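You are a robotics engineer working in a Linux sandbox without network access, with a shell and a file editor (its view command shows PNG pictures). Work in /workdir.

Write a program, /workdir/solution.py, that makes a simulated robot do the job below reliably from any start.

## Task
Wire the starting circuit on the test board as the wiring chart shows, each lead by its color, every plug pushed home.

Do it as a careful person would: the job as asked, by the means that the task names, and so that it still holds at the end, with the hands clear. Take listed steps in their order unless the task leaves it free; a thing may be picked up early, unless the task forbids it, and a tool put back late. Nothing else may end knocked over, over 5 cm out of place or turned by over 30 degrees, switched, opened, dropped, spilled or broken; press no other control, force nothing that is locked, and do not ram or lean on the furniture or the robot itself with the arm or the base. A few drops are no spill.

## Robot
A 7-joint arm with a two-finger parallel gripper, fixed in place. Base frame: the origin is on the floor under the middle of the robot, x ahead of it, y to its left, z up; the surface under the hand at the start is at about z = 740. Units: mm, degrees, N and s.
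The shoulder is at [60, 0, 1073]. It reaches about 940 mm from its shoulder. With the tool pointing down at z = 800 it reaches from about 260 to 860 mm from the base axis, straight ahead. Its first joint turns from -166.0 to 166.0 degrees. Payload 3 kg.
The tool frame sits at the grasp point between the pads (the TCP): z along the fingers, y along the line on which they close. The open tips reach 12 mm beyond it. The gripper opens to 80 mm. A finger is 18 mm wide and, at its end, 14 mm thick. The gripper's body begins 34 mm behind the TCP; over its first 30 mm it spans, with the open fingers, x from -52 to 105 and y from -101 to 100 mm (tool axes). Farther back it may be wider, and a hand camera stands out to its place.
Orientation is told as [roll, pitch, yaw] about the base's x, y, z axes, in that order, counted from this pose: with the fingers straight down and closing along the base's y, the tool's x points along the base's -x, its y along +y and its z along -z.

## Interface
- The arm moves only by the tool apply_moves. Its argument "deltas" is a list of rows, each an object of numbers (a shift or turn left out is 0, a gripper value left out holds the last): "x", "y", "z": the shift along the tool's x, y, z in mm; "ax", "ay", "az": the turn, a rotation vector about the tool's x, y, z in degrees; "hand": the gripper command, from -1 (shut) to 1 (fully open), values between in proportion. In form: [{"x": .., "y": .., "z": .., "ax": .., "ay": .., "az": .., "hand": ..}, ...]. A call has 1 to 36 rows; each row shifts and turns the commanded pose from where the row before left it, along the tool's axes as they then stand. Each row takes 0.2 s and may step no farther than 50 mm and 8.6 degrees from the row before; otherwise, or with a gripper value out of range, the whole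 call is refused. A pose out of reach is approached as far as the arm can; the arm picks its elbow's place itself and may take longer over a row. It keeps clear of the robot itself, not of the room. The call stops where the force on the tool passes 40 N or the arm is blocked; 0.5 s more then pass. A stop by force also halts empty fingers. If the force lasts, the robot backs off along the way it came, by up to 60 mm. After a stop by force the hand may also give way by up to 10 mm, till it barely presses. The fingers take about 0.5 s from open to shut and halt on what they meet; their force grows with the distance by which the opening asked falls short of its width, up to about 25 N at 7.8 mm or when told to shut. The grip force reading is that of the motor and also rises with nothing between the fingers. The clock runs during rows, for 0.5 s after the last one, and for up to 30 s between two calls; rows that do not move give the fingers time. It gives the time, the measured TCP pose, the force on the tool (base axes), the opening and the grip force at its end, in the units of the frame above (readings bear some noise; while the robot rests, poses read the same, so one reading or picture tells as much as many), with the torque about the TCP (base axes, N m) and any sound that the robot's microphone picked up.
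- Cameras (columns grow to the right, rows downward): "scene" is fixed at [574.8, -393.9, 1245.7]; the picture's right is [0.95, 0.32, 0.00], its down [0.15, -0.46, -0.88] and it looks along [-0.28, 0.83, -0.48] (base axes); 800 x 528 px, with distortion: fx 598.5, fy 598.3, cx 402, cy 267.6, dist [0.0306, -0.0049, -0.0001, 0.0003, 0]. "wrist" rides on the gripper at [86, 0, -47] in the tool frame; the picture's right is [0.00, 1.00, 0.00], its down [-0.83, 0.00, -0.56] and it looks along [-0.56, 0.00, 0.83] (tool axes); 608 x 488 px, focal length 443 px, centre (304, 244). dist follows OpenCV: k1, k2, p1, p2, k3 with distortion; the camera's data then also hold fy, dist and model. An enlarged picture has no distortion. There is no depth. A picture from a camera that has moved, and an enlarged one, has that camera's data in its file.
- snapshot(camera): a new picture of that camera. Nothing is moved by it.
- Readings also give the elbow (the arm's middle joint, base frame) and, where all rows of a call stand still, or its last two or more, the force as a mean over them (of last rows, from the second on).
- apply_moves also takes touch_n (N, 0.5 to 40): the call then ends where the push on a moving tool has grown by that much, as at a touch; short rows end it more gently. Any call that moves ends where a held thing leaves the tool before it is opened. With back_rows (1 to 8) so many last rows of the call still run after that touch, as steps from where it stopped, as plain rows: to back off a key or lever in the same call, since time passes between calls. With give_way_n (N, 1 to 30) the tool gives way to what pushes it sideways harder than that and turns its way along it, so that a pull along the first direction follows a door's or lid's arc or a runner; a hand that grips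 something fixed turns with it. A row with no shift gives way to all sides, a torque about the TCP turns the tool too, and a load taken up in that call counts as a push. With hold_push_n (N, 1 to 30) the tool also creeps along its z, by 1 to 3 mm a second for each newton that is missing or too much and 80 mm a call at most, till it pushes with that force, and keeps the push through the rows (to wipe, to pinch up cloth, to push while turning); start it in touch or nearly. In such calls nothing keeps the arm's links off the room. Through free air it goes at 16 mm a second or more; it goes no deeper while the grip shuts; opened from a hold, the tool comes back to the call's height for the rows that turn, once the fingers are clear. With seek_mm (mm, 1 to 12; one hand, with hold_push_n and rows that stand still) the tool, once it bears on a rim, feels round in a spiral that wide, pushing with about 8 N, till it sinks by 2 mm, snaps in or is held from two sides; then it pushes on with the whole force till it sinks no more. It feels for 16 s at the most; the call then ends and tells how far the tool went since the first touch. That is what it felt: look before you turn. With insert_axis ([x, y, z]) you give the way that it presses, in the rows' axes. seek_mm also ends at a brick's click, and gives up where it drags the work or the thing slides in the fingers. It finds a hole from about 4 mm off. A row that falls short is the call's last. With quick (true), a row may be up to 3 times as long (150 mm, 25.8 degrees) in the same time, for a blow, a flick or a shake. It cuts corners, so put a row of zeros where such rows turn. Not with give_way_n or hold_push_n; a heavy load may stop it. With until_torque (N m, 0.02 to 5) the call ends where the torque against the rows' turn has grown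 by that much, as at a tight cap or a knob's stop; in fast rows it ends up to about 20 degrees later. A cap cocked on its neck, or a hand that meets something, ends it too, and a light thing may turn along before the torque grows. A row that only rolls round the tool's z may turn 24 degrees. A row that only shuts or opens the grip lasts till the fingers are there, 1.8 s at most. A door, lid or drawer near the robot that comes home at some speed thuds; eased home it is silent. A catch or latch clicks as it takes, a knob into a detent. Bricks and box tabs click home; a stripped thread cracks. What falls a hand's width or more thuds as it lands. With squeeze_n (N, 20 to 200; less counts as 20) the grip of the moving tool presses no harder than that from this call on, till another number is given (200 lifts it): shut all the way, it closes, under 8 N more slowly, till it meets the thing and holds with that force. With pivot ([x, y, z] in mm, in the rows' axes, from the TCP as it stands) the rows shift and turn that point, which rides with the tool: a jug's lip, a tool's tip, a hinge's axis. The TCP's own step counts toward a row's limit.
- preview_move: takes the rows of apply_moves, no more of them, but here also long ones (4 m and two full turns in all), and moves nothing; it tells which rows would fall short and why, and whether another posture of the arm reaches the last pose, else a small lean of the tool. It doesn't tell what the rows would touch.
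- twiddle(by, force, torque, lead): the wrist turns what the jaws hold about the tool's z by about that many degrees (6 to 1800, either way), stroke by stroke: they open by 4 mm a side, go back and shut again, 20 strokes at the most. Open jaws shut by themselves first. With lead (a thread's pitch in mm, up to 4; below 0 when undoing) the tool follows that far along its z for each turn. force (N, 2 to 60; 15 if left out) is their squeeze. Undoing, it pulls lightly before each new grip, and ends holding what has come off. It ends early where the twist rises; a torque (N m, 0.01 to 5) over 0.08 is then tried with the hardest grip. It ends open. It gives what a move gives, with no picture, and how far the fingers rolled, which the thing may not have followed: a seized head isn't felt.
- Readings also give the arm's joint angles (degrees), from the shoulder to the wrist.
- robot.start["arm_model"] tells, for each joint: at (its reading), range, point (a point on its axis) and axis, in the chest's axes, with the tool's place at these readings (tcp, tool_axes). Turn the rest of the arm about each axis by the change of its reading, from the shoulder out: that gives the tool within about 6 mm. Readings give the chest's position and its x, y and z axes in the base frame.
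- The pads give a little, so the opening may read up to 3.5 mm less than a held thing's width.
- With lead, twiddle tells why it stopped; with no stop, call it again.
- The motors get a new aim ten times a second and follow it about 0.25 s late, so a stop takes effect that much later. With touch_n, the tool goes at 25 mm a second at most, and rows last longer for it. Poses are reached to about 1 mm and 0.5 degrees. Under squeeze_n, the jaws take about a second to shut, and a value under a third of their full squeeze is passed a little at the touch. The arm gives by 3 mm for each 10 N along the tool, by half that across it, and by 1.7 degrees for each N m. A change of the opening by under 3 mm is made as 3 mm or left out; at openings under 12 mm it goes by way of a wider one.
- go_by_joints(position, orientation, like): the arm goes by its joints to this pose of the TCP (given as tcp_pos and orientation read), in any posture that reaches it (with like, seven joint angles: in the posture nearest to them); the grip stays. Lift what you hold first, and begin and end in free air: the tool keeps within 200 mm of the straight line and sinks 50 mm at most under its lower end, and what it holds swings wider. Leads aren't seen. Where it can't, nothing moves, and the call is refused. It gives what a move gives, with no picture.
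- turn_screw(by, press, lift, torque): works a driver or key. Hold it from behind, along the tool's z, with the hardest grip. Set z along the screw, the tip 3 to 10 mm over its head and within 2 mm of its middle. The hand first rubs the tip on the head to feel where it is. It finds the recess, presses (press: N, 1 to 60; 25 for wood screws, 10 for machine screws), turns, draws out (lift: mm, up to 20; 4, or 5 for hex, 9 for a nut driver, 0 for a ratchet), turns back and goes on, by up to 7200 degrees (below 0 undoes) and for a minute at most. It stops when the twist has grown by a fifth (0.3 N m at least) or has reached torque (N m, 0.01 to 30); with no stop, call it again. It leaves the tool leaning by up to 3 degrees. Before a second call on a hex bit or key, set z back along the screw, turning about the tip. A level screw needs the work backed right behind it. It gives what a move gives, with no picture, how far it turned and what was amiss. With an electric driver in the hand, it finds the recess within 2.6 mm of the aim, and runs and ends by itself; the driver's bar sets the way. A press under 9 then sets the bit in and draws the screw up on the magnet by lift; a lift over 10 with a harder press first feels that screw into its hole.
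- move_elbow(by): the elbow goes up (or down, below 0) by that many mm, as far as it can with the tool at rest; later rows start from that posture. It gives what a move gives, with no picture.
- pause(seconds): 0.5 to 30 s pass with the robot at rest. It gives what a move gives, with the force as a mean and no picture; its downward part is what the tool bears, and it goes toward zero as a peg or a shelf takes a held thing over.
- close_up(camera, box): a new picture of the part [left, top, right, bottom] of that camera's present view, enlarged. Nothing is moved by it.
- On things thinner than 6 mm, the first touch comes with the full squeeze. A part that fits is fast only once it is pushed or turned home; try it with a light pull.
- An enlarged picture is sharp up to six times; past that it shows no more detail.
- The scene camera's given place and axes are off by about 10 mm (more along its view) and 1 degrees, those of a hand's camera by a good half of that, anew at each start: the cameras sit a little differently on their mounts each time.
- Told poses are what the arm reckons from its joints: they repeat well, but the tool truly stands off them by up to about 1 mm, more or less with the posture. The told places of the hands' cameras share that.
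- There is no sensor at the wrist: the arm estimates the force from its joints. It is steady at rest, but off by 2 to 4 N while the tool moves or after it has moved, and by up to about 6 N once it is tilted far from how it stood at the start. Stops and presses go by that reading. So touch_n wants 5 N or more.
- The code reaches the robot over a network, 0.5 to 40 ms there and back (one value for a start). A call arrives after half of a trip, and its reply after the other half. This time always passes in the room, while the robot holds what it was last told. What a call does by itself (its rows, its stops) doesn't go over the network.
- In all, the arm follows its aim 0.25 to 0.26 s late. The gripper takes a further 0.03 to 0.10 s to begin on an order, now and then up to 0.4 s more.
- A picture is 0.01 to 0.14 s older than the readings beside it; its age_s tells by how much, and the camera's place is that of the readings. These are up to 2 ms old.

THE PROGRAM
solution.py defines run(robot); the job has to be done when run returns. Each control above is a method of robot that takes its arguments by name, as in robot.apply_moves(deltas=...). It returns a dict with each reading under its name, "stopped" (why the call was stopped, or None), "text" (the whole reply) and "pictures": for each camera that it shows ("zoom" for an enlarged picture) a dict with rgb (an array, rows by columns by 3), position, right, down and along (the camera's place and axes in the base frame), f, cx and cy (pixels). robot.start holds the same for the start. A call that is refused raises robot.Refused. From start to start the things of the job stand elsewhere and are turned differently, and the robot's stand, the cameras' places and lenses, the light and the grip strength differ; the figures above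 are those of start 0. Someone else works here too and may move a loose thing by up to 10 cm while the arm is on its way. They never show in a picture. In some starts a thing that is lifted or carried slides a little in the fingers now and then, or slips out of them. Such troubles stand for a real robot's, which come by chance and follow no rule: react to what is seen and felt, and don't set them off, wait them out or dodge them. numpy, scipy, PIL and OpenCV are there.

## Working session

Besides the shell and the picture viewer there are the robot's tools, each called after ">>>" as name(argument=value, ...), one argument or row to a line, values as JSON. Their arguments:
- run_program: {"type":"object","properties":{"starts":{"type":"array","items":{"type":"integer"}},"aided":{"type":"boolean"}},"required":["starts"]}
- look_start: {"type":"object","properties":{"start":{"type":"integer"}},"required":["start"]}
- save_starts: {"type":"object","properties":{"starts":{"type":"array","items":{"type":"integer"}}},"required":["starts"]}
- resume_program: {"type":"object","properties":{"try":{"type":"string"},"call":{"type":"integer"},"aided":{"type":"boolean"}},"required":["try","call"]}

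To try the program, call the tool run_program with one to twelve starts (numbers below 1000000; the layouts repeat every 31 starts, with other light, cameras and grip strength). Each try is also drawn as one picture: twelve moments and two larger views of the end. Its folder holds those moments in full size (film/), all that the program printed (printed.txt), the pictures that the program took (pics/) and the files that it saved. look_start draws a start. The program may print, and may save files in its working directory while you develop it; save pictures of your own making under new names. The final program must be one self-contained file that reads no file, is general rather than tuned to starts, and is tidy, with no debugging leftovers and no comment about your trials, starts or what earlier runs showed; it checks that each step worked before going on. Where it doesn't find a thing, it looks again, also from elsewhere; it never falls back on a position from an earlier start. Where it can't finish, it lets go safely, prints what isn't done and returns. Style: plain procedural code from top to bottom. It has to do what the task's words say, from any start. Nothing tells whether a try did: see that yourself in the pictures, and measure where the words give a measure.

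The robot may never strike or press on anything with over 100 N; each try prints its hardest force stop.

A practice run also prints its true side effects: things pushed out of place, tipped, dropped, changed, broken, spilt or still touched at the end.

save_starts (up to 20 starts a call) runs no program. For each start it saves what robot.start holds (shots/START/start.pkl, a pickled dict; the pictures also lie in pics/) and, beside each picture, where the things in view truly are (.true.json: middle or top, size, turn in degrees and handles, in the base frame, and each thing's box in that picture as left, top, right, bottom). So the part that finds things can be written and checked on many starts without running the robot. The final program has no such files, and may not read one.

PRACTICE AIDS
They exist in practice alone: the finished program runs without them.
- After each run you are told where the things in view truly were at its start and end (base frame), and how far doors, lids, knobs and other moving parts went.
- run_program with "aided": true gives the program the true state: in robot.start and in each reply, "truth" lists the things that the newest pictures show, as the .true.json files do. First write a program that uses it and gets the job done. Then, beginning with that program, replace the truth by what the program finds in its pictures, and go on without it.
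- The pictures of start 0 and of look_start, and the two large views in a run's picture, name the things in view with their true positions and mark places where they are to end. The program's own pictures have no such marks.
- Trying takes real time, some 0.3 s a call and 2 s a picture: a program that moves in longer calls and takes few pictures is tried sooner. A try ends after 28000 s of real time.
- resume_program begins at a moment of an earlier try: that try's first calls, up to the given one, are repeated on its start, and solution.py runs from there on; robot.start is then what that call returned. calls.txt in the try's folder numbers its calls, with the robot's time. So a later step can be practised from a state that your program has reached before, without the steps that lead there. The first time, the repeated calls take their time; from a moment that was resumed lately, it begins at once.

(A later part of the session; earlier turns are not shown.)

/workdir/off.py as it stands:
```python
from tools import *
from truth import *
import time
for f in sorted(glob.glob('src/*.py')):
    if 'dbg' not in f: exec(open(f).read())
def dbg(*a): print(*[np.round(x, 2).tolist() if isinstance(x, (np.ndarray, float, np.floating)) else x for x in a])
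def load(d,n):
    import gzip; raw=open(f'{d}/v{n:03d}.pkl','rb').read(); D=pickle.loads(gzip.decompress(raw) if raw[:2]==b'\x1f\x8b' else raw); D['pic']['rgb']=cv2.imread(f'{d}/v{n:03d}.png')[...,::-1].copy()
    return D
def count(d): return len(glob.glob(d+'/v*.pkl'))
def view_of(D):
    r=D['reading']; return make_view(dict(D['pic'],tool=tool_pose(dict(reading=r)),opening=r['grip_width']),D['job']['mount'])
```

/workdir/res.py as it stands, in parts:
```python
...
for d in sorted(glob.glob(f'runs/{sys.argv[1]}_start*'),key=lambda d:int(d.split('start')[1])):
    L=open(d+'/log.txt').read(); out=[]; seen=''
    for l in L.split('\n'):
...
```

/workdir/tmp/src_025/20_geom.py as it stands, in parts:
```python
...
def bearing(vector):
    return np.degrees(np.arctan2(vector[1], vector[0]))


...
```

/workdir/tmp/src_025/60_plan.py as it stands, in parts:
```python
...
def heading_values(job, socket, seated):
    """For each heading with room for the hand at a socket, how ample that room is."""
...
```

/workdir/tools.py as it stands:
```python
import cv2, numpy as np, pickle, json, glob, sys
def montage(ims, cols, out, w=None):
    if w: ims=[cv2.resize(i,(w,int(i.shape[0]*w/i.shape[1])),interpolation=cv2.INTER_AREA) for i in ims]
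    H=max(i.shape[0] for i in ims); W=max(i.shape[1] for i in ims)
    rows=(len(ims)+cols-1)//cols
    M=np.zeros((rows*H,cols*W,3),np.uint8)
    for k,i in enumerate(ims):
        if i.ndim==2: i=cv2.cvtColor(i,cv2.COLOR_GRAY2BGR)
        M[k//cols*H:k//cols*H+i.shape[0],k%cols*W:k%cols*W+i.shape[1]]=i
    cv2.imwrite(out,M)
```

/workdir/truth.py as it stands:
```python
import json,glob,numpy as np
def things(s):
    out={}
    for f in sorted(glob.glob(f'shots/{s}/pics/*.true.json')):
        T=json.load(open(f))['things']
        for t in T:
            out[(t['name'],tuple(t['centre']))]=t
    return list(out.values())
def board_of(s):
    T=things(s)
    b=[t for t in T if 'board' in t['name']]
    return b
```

View /workdir/tmp/m1.png

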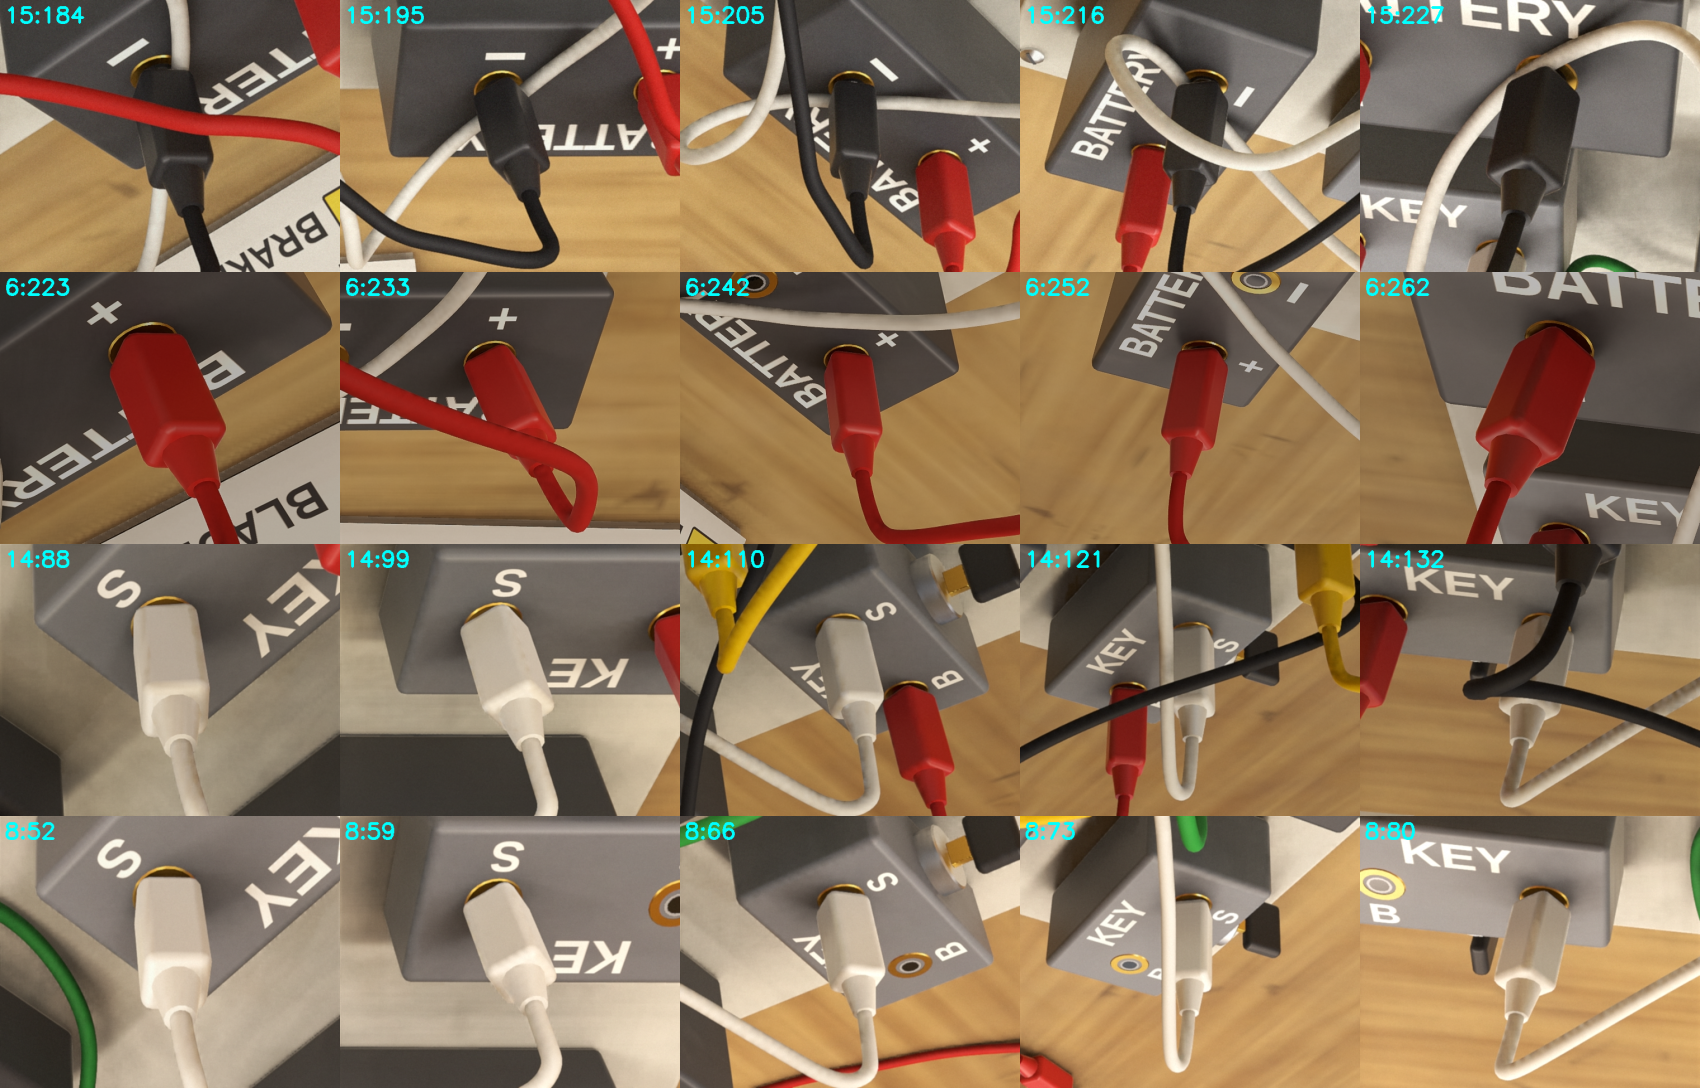

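```bash
cd /workdir
cat > t_head.py <<'E'
from off import *
for s in sys.argv[1:]:
    d=sorted(glob.glob(f'runs/*_start{s}'))[-1]; job=load(d,14)['job']; seated=[]
    print('start',s,np.round(job['board']),'bearing',round(bearing(job['board'])))
    for name in ['BRAKE IN','KEY S','SOLENOID COIL','BLADE OUT','BRAKE OUT','BLADE IN','KEY B','BATTERY +','SOLENOID GND','BATTERY -']:
        v=heading_values(job,name,seated); seated.append(name)
        print(' ',name[-9:].ljust(9),' '.join('%d:%d'%(round(h-job['board'][3]),x) for h,x in v.items()))
E
python t_head.py 6 8; python - <<'E'
from off import *
ims=[]
for s in (6,8,10,11,14,15,16,17):
    d=f'runs/025_start{s}'; L=open(d+'/log.txt').read().split('\n')
    z=[i for i,l in enumerate(L) if l.startswith('   zoom') and l.split()[-2]=='-90']
    starts=[i for i in z if i-2 not in z]
    n=int(L[starts[-1]].split()[-1])-1
    im=cv2.imread(f'{d}/v{n:03d}.png')[::-1,::-1].copy(); cv2.putText(im,f'{s}',(8,30),0,1,(255,255,0),2); ims.append(im)
montage(ims,4,'tmp/m1.png',w=490)
E
```

```text
start 6 [461.  40. 740. -90.] bearing 5
  BRAKE IN  -70:8 -65:8 -60:8 -55:8 -50:8 -45:10 -40:11 -35:13 -30:15 -25:15 -20:15 -15:15 -10:15 -5:15 0:15 5:15 10:15 15:15 20:15 25:15 30:15 35:15 40:8 45:3 50:3 130:6 135:7 140:5 145:2 150:0 155:-1 160:-3
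  KEY S     -55:5 -50:15 -45:14 -40:13 -35:12 -30:4 -25:3 -20:3 20:1 40:6 45:12 50:12 55:5 130:7 135:12 140:12 145:12 150:12 155:11 160:8 165:5 170:3
  NOID COIL -70:2 -65:2 -60:2 -55:2 -50:2 -45:2 -40:2 -35:2 -30:2 -25:5 -20:10 -15:6 -10:2 0:5 5:10 10:11 15:11 20:15 25:15 30:15 35:15 40:15 45:15 50:15 55:15 60:10 65:7 70:4 75:2 80:1 85:1 90:1 95:1 100:2 105:3 110:6 115:9 120:14 125:12 130:8 135:5 140:2 145:0 150:-3
  BLADE OUT -70:8 -65:5 -60:2 -35:1 -30:3 -25:5 -20:6 20:1 95:10 100:12 105:7 110:1 160:1
  BRAKE OUT -70:10 -65:10 -60:10 -55:11 -50:12 -45:14 -40:15 -35:15 -30:15 -25:15 -20:15 -15:15 -10:15 -5:15 0:15 5:15 10:15 15:15 20:15 25:15 30:15 35:15 40:15 45:15 50:15 55:11 60:6 75:1 80:4 85:4 90:3 155:-5
  BLADE IN  -25:1 70:1 75:7 80:12 85:15 90:11 95:1 160:1
  KEY B     25:1 105:4 110:12 115:12 120:12 125:12 130:12 135:12 140:12 145:12 150:12 155:12 160:10 165:7 170:5
  BATTERY + -60:-7 -55:0 -30:6 -25:9 -20:15 -15:15 -10:15 -5:15 0:15 5:15 10:15 15:15 20:15 25:15 30:15 35:15 40:15 45:15 50:15 55:15 60:15 65:15 70:15 75:15 80:14 85:14 90:14 95:14 100:15 105:15 110:15 115:15 120:15 125:15 130:15 135:15 140:14 145:11 150:7 155:3 160:0 165:-3
  ENOID GND -70:2 -65:1 -60:2 -55:2 -50:9 -45:6 -40:4 -30:2 -25:7 -20:10 -15:6 -10:2 0:5 5:10 10:15 15:15 20:15 25:15 30:15 35:15 40:15 45:15 50:15 55:14 60:9 65:5 70:2 105:2 110:5 115:8
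  BATTERY - -65:-5 -30:6 -25:15 -20:13 -15:10 15:10 20:12 25:15 30:15 35:15 40:15 45:15 50:15 55:15 60:15 65:15 70:15 75:14 80:13 85:13 90:13 95:13 100:14 105:15 110:15 115:12 155:0
start 8 [403. 389. 741. -45.] bearing 44
  BRAKE IN  -70:15 -65:15 -60:15 -55:15 -50:15 -45:15 -40:15 -35:15 -30:15 -25:15 -20:15 -15:15 -10:15 -5:15 0:15 5:15 10:15 15:15 20:15 25:15 30:15 35:15 40:8 45:3 50:3 130:3 135:0 140:-2
  KEY S     -60:4 -55:12 -50:15 -45:15 -40:15 -35:12 -30:4 -25:3 -20:3 20:1 40:6 45:12 50:12 55:5 130:7 135:12 140:11 145:7 150:4 155:0 160:-2
  NOID COIL -70:2 -65:2 -60:2 -55:2 -50:2 -45:2 -40:2 -35:2 -30:2 -25:5 -20:10 -15:6 -10:2 0:5 5:10 10:11 15:11 20:15 25:15 30:15 35:15 40:15 45:15 50:15 55:15 60:15 65:15 70:15 75:15 80:15 85:15 90:15 95:15 100:15 105:15 110:15 115:13 120:9 125:5 130:0
  BLADE OUT -70:8 -65:5 -60:2 -35:1 -30:3 -25:5 -20:6 20:1 95:10 100:12 105:7 110:1
  BRAKE OUT -70:15 -65:15 -60:15 -55:15 -50:15 -45:15 -40:15 -35:15 -30:15 -25:15 -20:15 -15:15 -10:15 -5:15 0:15 5:15 10:15 15:15 20:15 25:15 30:15 35:15 40:15 45:15 50:15 55:11 60:6 75:1 80:4 85:4 90:3
  BLADE IN  -70:1 -25:1 70:1 75:7 80:12 85:15 90:11 95:1
  KEY B     25:1 105:4 110:12 115:12 120:12 125:12 130:12 135:12 140:12 145:10 150:6 155:3 160:0
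  BATTERY + -55:-4 -30:6 -25:9 -20:15 -15:15 -10:15 -5:15 0:15 5:15 10:15 15:15 20:15 25:15 30:15 35:15 40:15 45:15 50:15 55:15 60:15 65:15 70:15 75:15 80:15 85:15 90:15 95:15 100:15 105:15 110:15 115:15 120:15 125:15 130:14 135:9 140:4 145:0
  ENOID GND -70:2 -65:1 -60:2 -55:2 -50:9 -45:6 -40:4 -30:2 -25:7 -20:10 -15:6 -10:2 0:5 5:10 10:15 15:15 20:15 25:15 30:15 35:15 40:15 45:15 50:15 55:15 60:15 65:15 70:15 75:15 80:15 85:15 90:15 95:15 100:15 105:15 110:14 115:9
  BATTERY - -65:-22 -30:6 -25:15 -20:13 -15:10 15:10 20:12 25:15 30:15 35:15 40:15 45:15 50:15 55:15 60:15 65:15 70:15 75:15 80:15 85:15 90:15 95:15 100:15 105:15 110:15 115:12
```

View /workdir/tmp/m1.png

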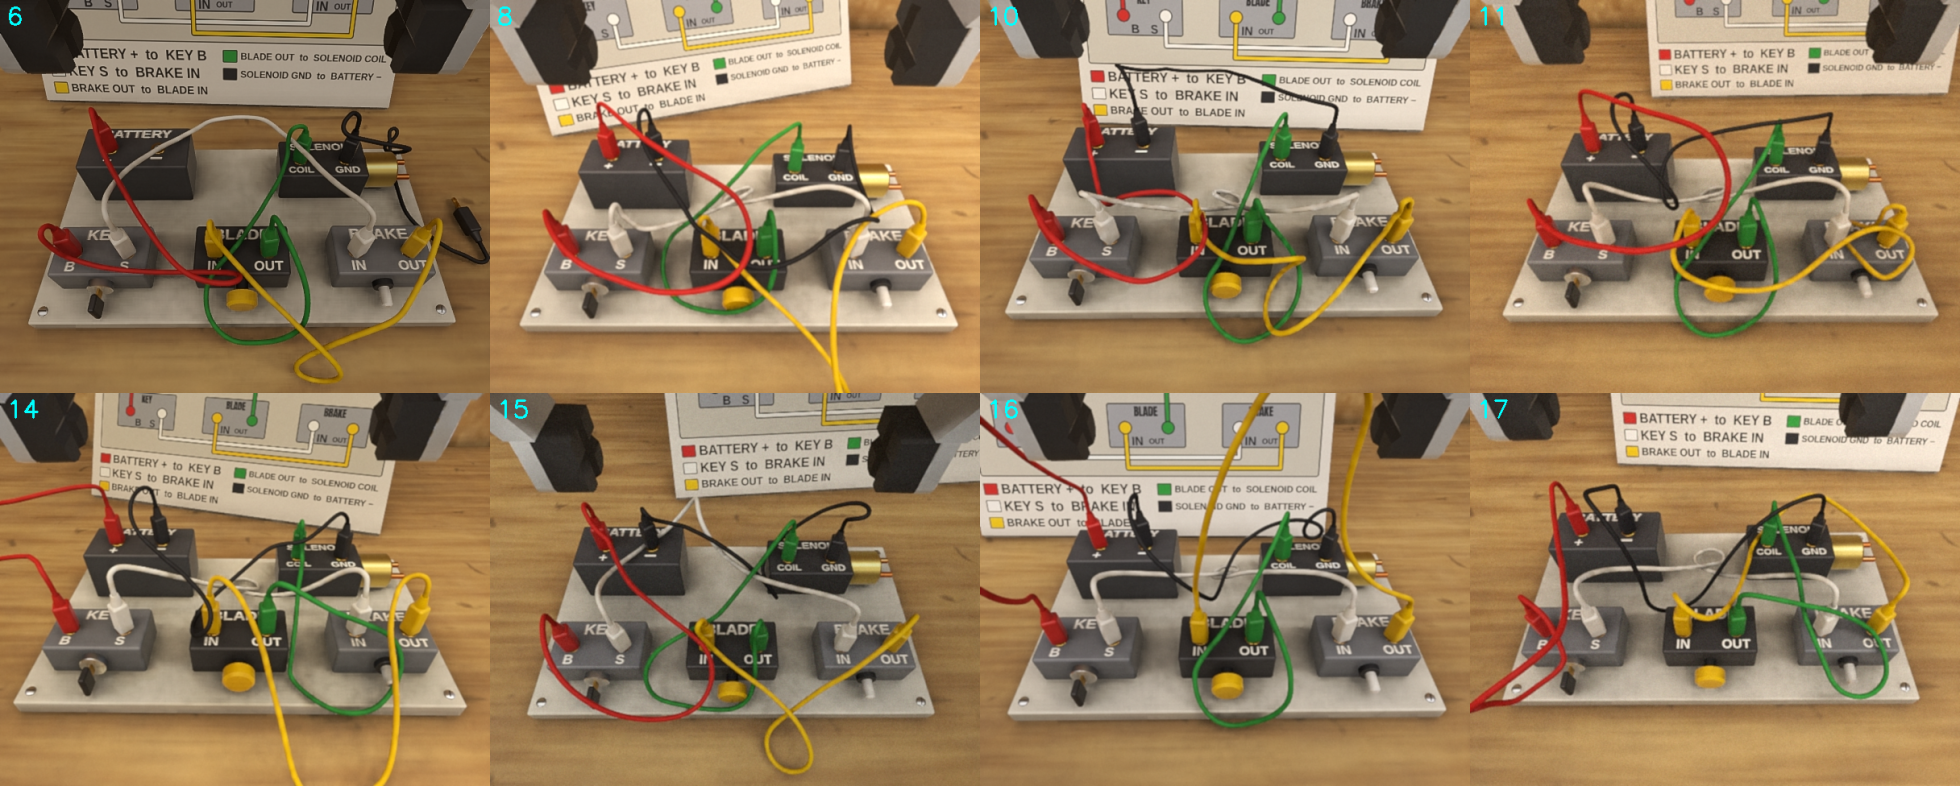

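```bash
cd /workdir && ls && wc -l src/*.py
```

```text
ba0.py
base.py
chk.py
ed.py
exp.py
ins.py
kin0.py
kin1.py
last.py
lg.sh
off.py
ortho0.py
pics
res.py
runs
sc.py
shots
solution.py
src
start0
t_6.py
t_7.py
t_8.py
t_board.py
t_cable.py
t_cal.py
t_chk.py
t_close.py
t_close2.py
t_close3.py
t_col.py
t_fit.py
t_head.py
t_hold.py
t_hold2.py
t_hold3.py
t_hold4.py
t_hold5.py
t_ik.py
t_lay.py
t_map.py
t_order.py
t_plug.py
t_prev.py
tmp
tools.py
tr.sh
truth.py
   62 src/10_head.py
   40 src/15_dbg.py
   80 src/20_geom.py
   52 src/30_board.py
  264 src/40_arm.py
  116 src/45_calib.py
  203 src/50_plugs.py
   47 src/55_hold.py
  222 src/60_plan.py
  356 src/70_act.py
  110 src/80_check.py
   51 src/90_run.py
 1603 total
```

```bash
cd /workdir && cat src/10_head.py src/15_dbg.py src/20_geom.py src/30_board.py
```

```text
"""Wires the starting circuit on the test board.

Each plug is taken from the bench with the hand leaning over its cable, turned
upright, and pushed into its socket until it snaps.  Units: mm, degrees, N.

Board frame: origin on the bench under the middle of the board, u along the
board (left to right on the chart), v toward the chart, z up.
The hand's attitude is a heading (where its camera side points) and a tilt
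about the closing line (above 0: camera side raised).
"""
from contextlib import suppress

import cv2
import numpy as np
from scipy.optimize import least_squares, minimize
from scipy.spatial.transform import Rotation

# The circuit as the chart gives it: colour and the two sockets.
CHART = {
    "white": ("BRAKE IN", "KEY S"),
    "green": ("BLADE OUT", "SOLENOID COIL"),
    "yellow": ("BLADE IN", "BRAKE OUT"),
    "red": ("KEY B", "BATTERY +"),
    "black": ("SOLENOID GND", "BATTERY -"),
}

# The board: socket mouths, and solid parts as (u0, u1, v0, v1, top).
SOCKETS = {
    "KEY B": (-133, -45, 43.5), "KEY S": (-91, -45, 43.5),
    "BLADE IN": (-21, -45, 43.5), "BLADE OUT": (21, -45, 43.5),
    "BRAKE IN": (91, -45, 43.5), "BRAKE OUT": (133, -45, 43.5),
    "BATTERY +": (-116, 45, 65.5), "BATTERY -": (-74, 45, 65.5),
    "SOLENOID COIL": (54, 45, 49.5), "SOLENOID GND": (96, 45, 49.5),
}
PLATE = (-170, 170, -90, 90, 12)
DARK_BLOCKS = [(-142, -47, 23, 70, 64), (36, 115, 25, 68, 48), (-37, 37, -64, -21, 42)]
GREY_BLOCKS = [(-149, -75, -64, -21, 42), (75, 149, -64, -21, 42)]
FITTINGS = [(115, 149, 28, 63, 47), (149, 162, 33, 58, 35), (-122, -102, -93, -64, 38),
            (-13, 13, -86, -64, 40), (103, 121, -85, -64, 36)]
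BENCH_Z = 740.0

# The chart's face: its width, and (v, z) of its foot and top in its own frame.
CHART_WIDTH = 420.0
CHART_FACE = ((-96, 0), (55, 263))

BODY, PIN = 26.0, 14.0  # lengths of a plug's body and pin

LANE = 255.0  # how far from the first socket a lead's free plug is laid
HANG = 440.0  # height of the TCP over the bench at which a lead hangs clear
TETHER = 275.0  # how far a plug may go from the other one once that is seated

LEAN = 49.0  # tilt at which a plug is taken for plugging in
PLUGGING = (0, LEAN)  # a grip is the hand's turn from the pin's heading, and its tilt
MOVING = [(turn + skew, tilt) for skew, tilt in ((0, 0), (0, 22), (-18, 0), (18, 0), (0, -20), (0, 36), (-18, 22), (18, 22))
          for turn in (0, 180)]  # grips for laying a lead elsewhere
GRIP_BACK, GRIP_RISE = 6.0, 9.5  # for plugging in, the TCP lies so far behind the body's middle and above it
HOVER = 40.0  # height of a plug's body over its socket before it is put in
CRUISE = 245.0  # height of the TCP over the bench at which the empty hand travels

UP = np.array([0.0, 0.0, 1.0])
TOOL_DOWN = np.diag([-1.0, 1.0, -1.0])

import gzip, pickle, time  # DBG
DBG = {"n": 0, "log": open("log.txt", "w")}  # DBG
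def dbg(*a):  # DBG
    print(*[np.round(x, 2).tolist() if isinstance(x, (np.ndarray, float, np.floating)) else x for x in a], file=DBG["log"], flush=True)  # DBG
def dbg_move(job, rows, options):  # DBG
    r = job["reading"]; p, h, t = tool_state(job)  # DBG
    dbg("   mv t=%.1f n=%d" % (r["t"], len(rows)), np.round(to_board(job["board"], p) if "board" in job else p, 1), "sw %.0f tilt %.0f" % (swing_of(p, h, t), t), "F", r["force"], "w", r["grip_width"], np.round(r["joint angles"]).astype(int).tolist(), r.get("heard", ""), (r["stopped"] or "")[:90])  # DBG
    if job["seated"] and len(rows) > 2: dbg_truth(job)  # DBG
def dbg_truth(job, show=False):  # DBG
    if "truth" not in job["robot"].start: return  # DBG
    T = job["robot"].snapshot(camera="scene")["truth"]  # DBG
    old = DBG.setdefault("z", {})  # DBG
    for x in T:  # DBG
        if "chart" in x["name"]:  # DBG
            if np.linalg.norm(np.subtract(DBG.setdefault("chart", x["centre"]), x["centre"])) > 2: dbg("CHART MOVED", DBG["chart"], x["centre"]); DBG["chart"] = x["centre"]  # DBG
    for name in job["seated"]:  # DBG
        colour = next(c for c in CHART if name in CHART[c]); home = from_board(job["board"], SOCKETS[name]); home[2] = 740 + SOCKETS[name][2] + 7.5  # DBG
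        x = min((x for x in T if colour in x["name"] and "plug" in x["name"]), key=lambda x: np.linalg.norm(x["centre"] - home), default=None)  # DBG
        if x is None or np.linalg.norm(x["centre"] - home) > 38:  # DBG
            if show: dbg("TRUE", name, "unseen")  # DBG
            continue  # DBG
        z = (x["centre"][2] + sum(x["foot_top_z"])) / 3 - home[2]  # DBG
        if show: dbg("TRUE", name, z, x["yaw"], x.get("tilt"))  # DBG
        elif abs(z - old.get(name, 0)) > 0.9: dbg("LIFT", name, z); old[name] = z; dbg_scene(job, "lift " + name)  # DBG
def dbg_picture(job, picture):  # DBG
    DBG["n"] += 1  # DBG
    truth = None  # DBG
    gzip.open("v%03d.pkl" % DBG["n"], "wb", 1).write(pickle.dumps(dict(pic={k: v for k, v in picture.items() if k != "rgb"}, reading={k: v for k, v in job["reading"].items() if k != "pictures"}, job={k: v for k, v in job.items() if k in ("board", "mount", "chart", "seated", "loose", "grasp", "shoulder", "limits", "map", "top")})))  # DBG
    cv2.imwrite("v%03d.png" % DBG["n"], picture["rgb"][..., ::-1])  # DBG
    dbg("   pic", DBG["n"])  # DBG
def dbg_scene(job, label):  # DBG
    if "scene" not in DBG:  # DBG
        view = make_view(job["robot"].start["pictures"]["scene"])  # DBG
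        px = project(view, from_board(job["board"], [(u, v, z) for u in (-400, 400) for v in (-150, 100) for z in (0, 300)]))  # DBG
        DBG["scene"] = [int(max(0, px[:, 0].min())), int(max(0, px[:, 1].min())), int(min(799, px[:, 0].max())), int(min(527, px[:, 1].max()))]  # DBG
    DBG["s"] = DBG.get("s", 0) + 1  # DBG
    im = job["robot"].close_up(camera="scene", box=DBG["scene"])["pictures"]["zoom"]["rgb"][..., ::-1].copy()  # DBG
    cv2.putText(im, "%d %s" % (DBG["s"], label), (8, 28), 0, 0.9, (255, 255, 0), 2)  # DBG
    cv2.imwrite("s%03d.jpg" % DBG["s"], im)  # DBG
    dbg("   scene", DBG["s"], label)  # DBG

# ---------------------------------------------------------------- geometry

def toward(angle):
    return np.array([np.cos(np.radians(angle)), np.sin(np.radians(angle)), 0.0])


def bearing(vector):
    return np.degrees(np.arctan2(vector[1], vector[0]))


def wrap(angle, middle=0.0):
    return (angle - middle + 180.0) % 360.0 - 180.0 + middle


def spin(angle):
    return np.column_stack([toward(angle), toward(angle + 90), UP])


def turned(rotation_vector):
    return cv2.Rodrigues(np.radians(np.asarray(rotation_vector, float)))[0]


def attitude(heading, tilt):
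    sin, cos = np.sin(np.radians(tilt)), np.cos(np.radians(tilt))
    x, z = cos * toward(heading) + sin * UP, sin * toward(heading) - cos * UP
    return np.column_stack([x, np.cross(z, x), z])


def from_board(board, points):
    """board is (x, y, z, yaw) of the board frame."""
    return np.asarray(points, float) @ spin(board[3]).T + board[:3]


def to_board(board, points):
    return (np.asarray(points, float) - board[:3]) @ spin(board[3])


def camera_of(picture, mount=np.zeros(6)):
    """Place and axes of a picture's camera, corrected by a shift and a turn of its mount."""
    axes = np.column_stack([picture["right"], picture["down"], picture["along"]])
    return np.asarray(picture["position"]) + axes @ mount[:3], axes @ turned(mount[3:])


def project(view, points):
    """Pixel indices (column, row) of base-frame points; far off the picture if behind it."""
    local = (np.asarray(points, float) - view["eye"]) @ view["axes"]
    x, y = (local[..., k] / np.maximum(local[..., 2], 1.0) for k in (0, 1))
    if "dist" in view:
        k1, k2, p1, p2, k3 = view["dist"]
        rr = np.minimum(x * x + y * y, 2.0)
        gain = 1 + rr * (k1 + rr * (k2 + rr * k3))
        x, y = (x * gain + 2 * p1 * x * y + p2 * (rr + 2 * x * x),
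                y * gain + 2 * p2 * x * y + p1 * (rr + 2 * y * y))
    return np.stack([view["f"] * x + view["cx"], view.get("fy", view["f"]) * y + view["cy"]], -1) - 0.5


def make_view(picture, mount=np.zeros(6)):
    eye, axes = camera_of(picture, mount)
    return dict(picture, eye=eye, axes=axes)


def sample(image, pixels, outside=0.0):
    """The image's values at an array of pixels of any shape."""
    flat = np.clip(pixels, -1e4, 1e4).astype(np.float32).reshape(-1, 2)
    rows = np.resize(flat, (len(flat) // 2048 + 1, 2048, 2))
    values = cv2.remap(image, rows, None, cv2.INTER_LINEAR, borderValue=(outside,) * 4)
    return values.reshape(-1, *image.shape[2:])[:len(flat)].reshape(pixels.shape[:-1] + image.shape[2:])


def level_grid(middle, half, cell):
    """Square grid of level points; columns run along x and rows along y."""
    steps = np.arange(-round(half / cell), round(half / cell) + 1) * cell
    x, y = np.meshgrid(steps, steps)
    return np.stack([x, y, np.zeros_like(x)], -1) + middle


def ramp(value, zero, one):
    return np.clip((value - zero) / (one - zero), 0.0, 1.0)


# ---------------------------------------------------------------- finding the board

def log_colours(view):
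    return np.log(view["rgb"].astype(np.float32) + 8.0)


def box_points(box, inset, pitch):
    u, v = np.meshgrid(np.arange(box[0] + inset, box[1] - inset + 1, pitch),
                       np.arange(box[2] + inset, box[3] - inset + 1, pitch))
    return np.column_stack([u.ravel(), v.ravel(), np.full(u.size, box[4])]).astype(float)


def inside(box, points, margin=0.0):
    return ((points[..., 0] > box[0] - margin) & (points[..., 0] < box[1] + margin)
            & (points[..., 1] > box[2] - margin) & (points[..., 1] < box[3] + margin))


def search_board(view):
    """Best match of the board's pattern of dark blocks, pale plate and wood: (score, board)."""
    logs = cv2.GaussianBlur(log_colours(view), (0, 0), 1.0)
    warmth, light = logs[..., 0] - logs[..., 2], logs.mean(2)
    wooden = warmth > np.percentile(warmth, 55)
    grey = ramp(warmth - np.median(warmth[wooden]), -0.25, -0.45)
    light = light - np.median(light[wooden])
    plate = box_points(PLATE, 6, 8)
    for box in DARK_BLOCKS + GREY_BLOCKS + FITTINGS:
        plate = plate[~inside(box, plate, 10)]
    rim = box_points((-195, 195, -115, 115, 6), 0, 10)
    groups = [(box_points(box, 5, 6), grey * ramp(light, -0.1, -0.35), 0.12) for box in DARK_BLOCKS]
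    groups += [(box_points(box, 5, 6), grey * ramp(light, 0.45, 0.25), 0.08) for box in GREY_BLOCKS]
    groups += [(plate, grey * ramp(light, -0.05, 0.15), 0.26), (rim[~inside(PLATE, rim, 8)], 1 - grey, 0.22)]
    cell, reach = 5.0, 48
    grid = level_grid(BENCH_Z * UP, 1000, cell)
    maps = [sample(image.astype(np.float32), project(view, grid + points[0, 2] * UP)) for points, image, _ in groups]
    facing, distance = bearing(np.moveaxis(grid, 2, 0)) - 90, np.hypot(grid[..., 0], grid[..., 1])
    best = (0.0, None)
    for yaw in range(-180, 180, 3):
        allowed = (np.abs(wrap(facing - yaw)) < 60) & (distance > 300) & (distance < 800) & (maps[0] + maps[-1] + maps[-2] > 0)
        if not allowed.any():
            continue
        total = 0.0
        for (points, _, weight), image in zip(groups, maps):
            kernel = np.zeros((2 * reach + 1, 2 * reach + 1), np.float32)
            cells = np.rint(points @ spin(yaw).T / cell).astype(int) + reach
            np.add.at(kernel, (cells[:, 1], cells[:, 0]), weight / len(points))
            total = total + cv2.filter2D(image, -1, kernel, borderType=cv2.BORDER_CONSTANT)
        top = np.unravel_index(np.argmax(total * allowed), total.shape)
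        if total[top] > best[0]:
            best = (float(total[top]), np.append(grid[top], yaw))
    return best
```

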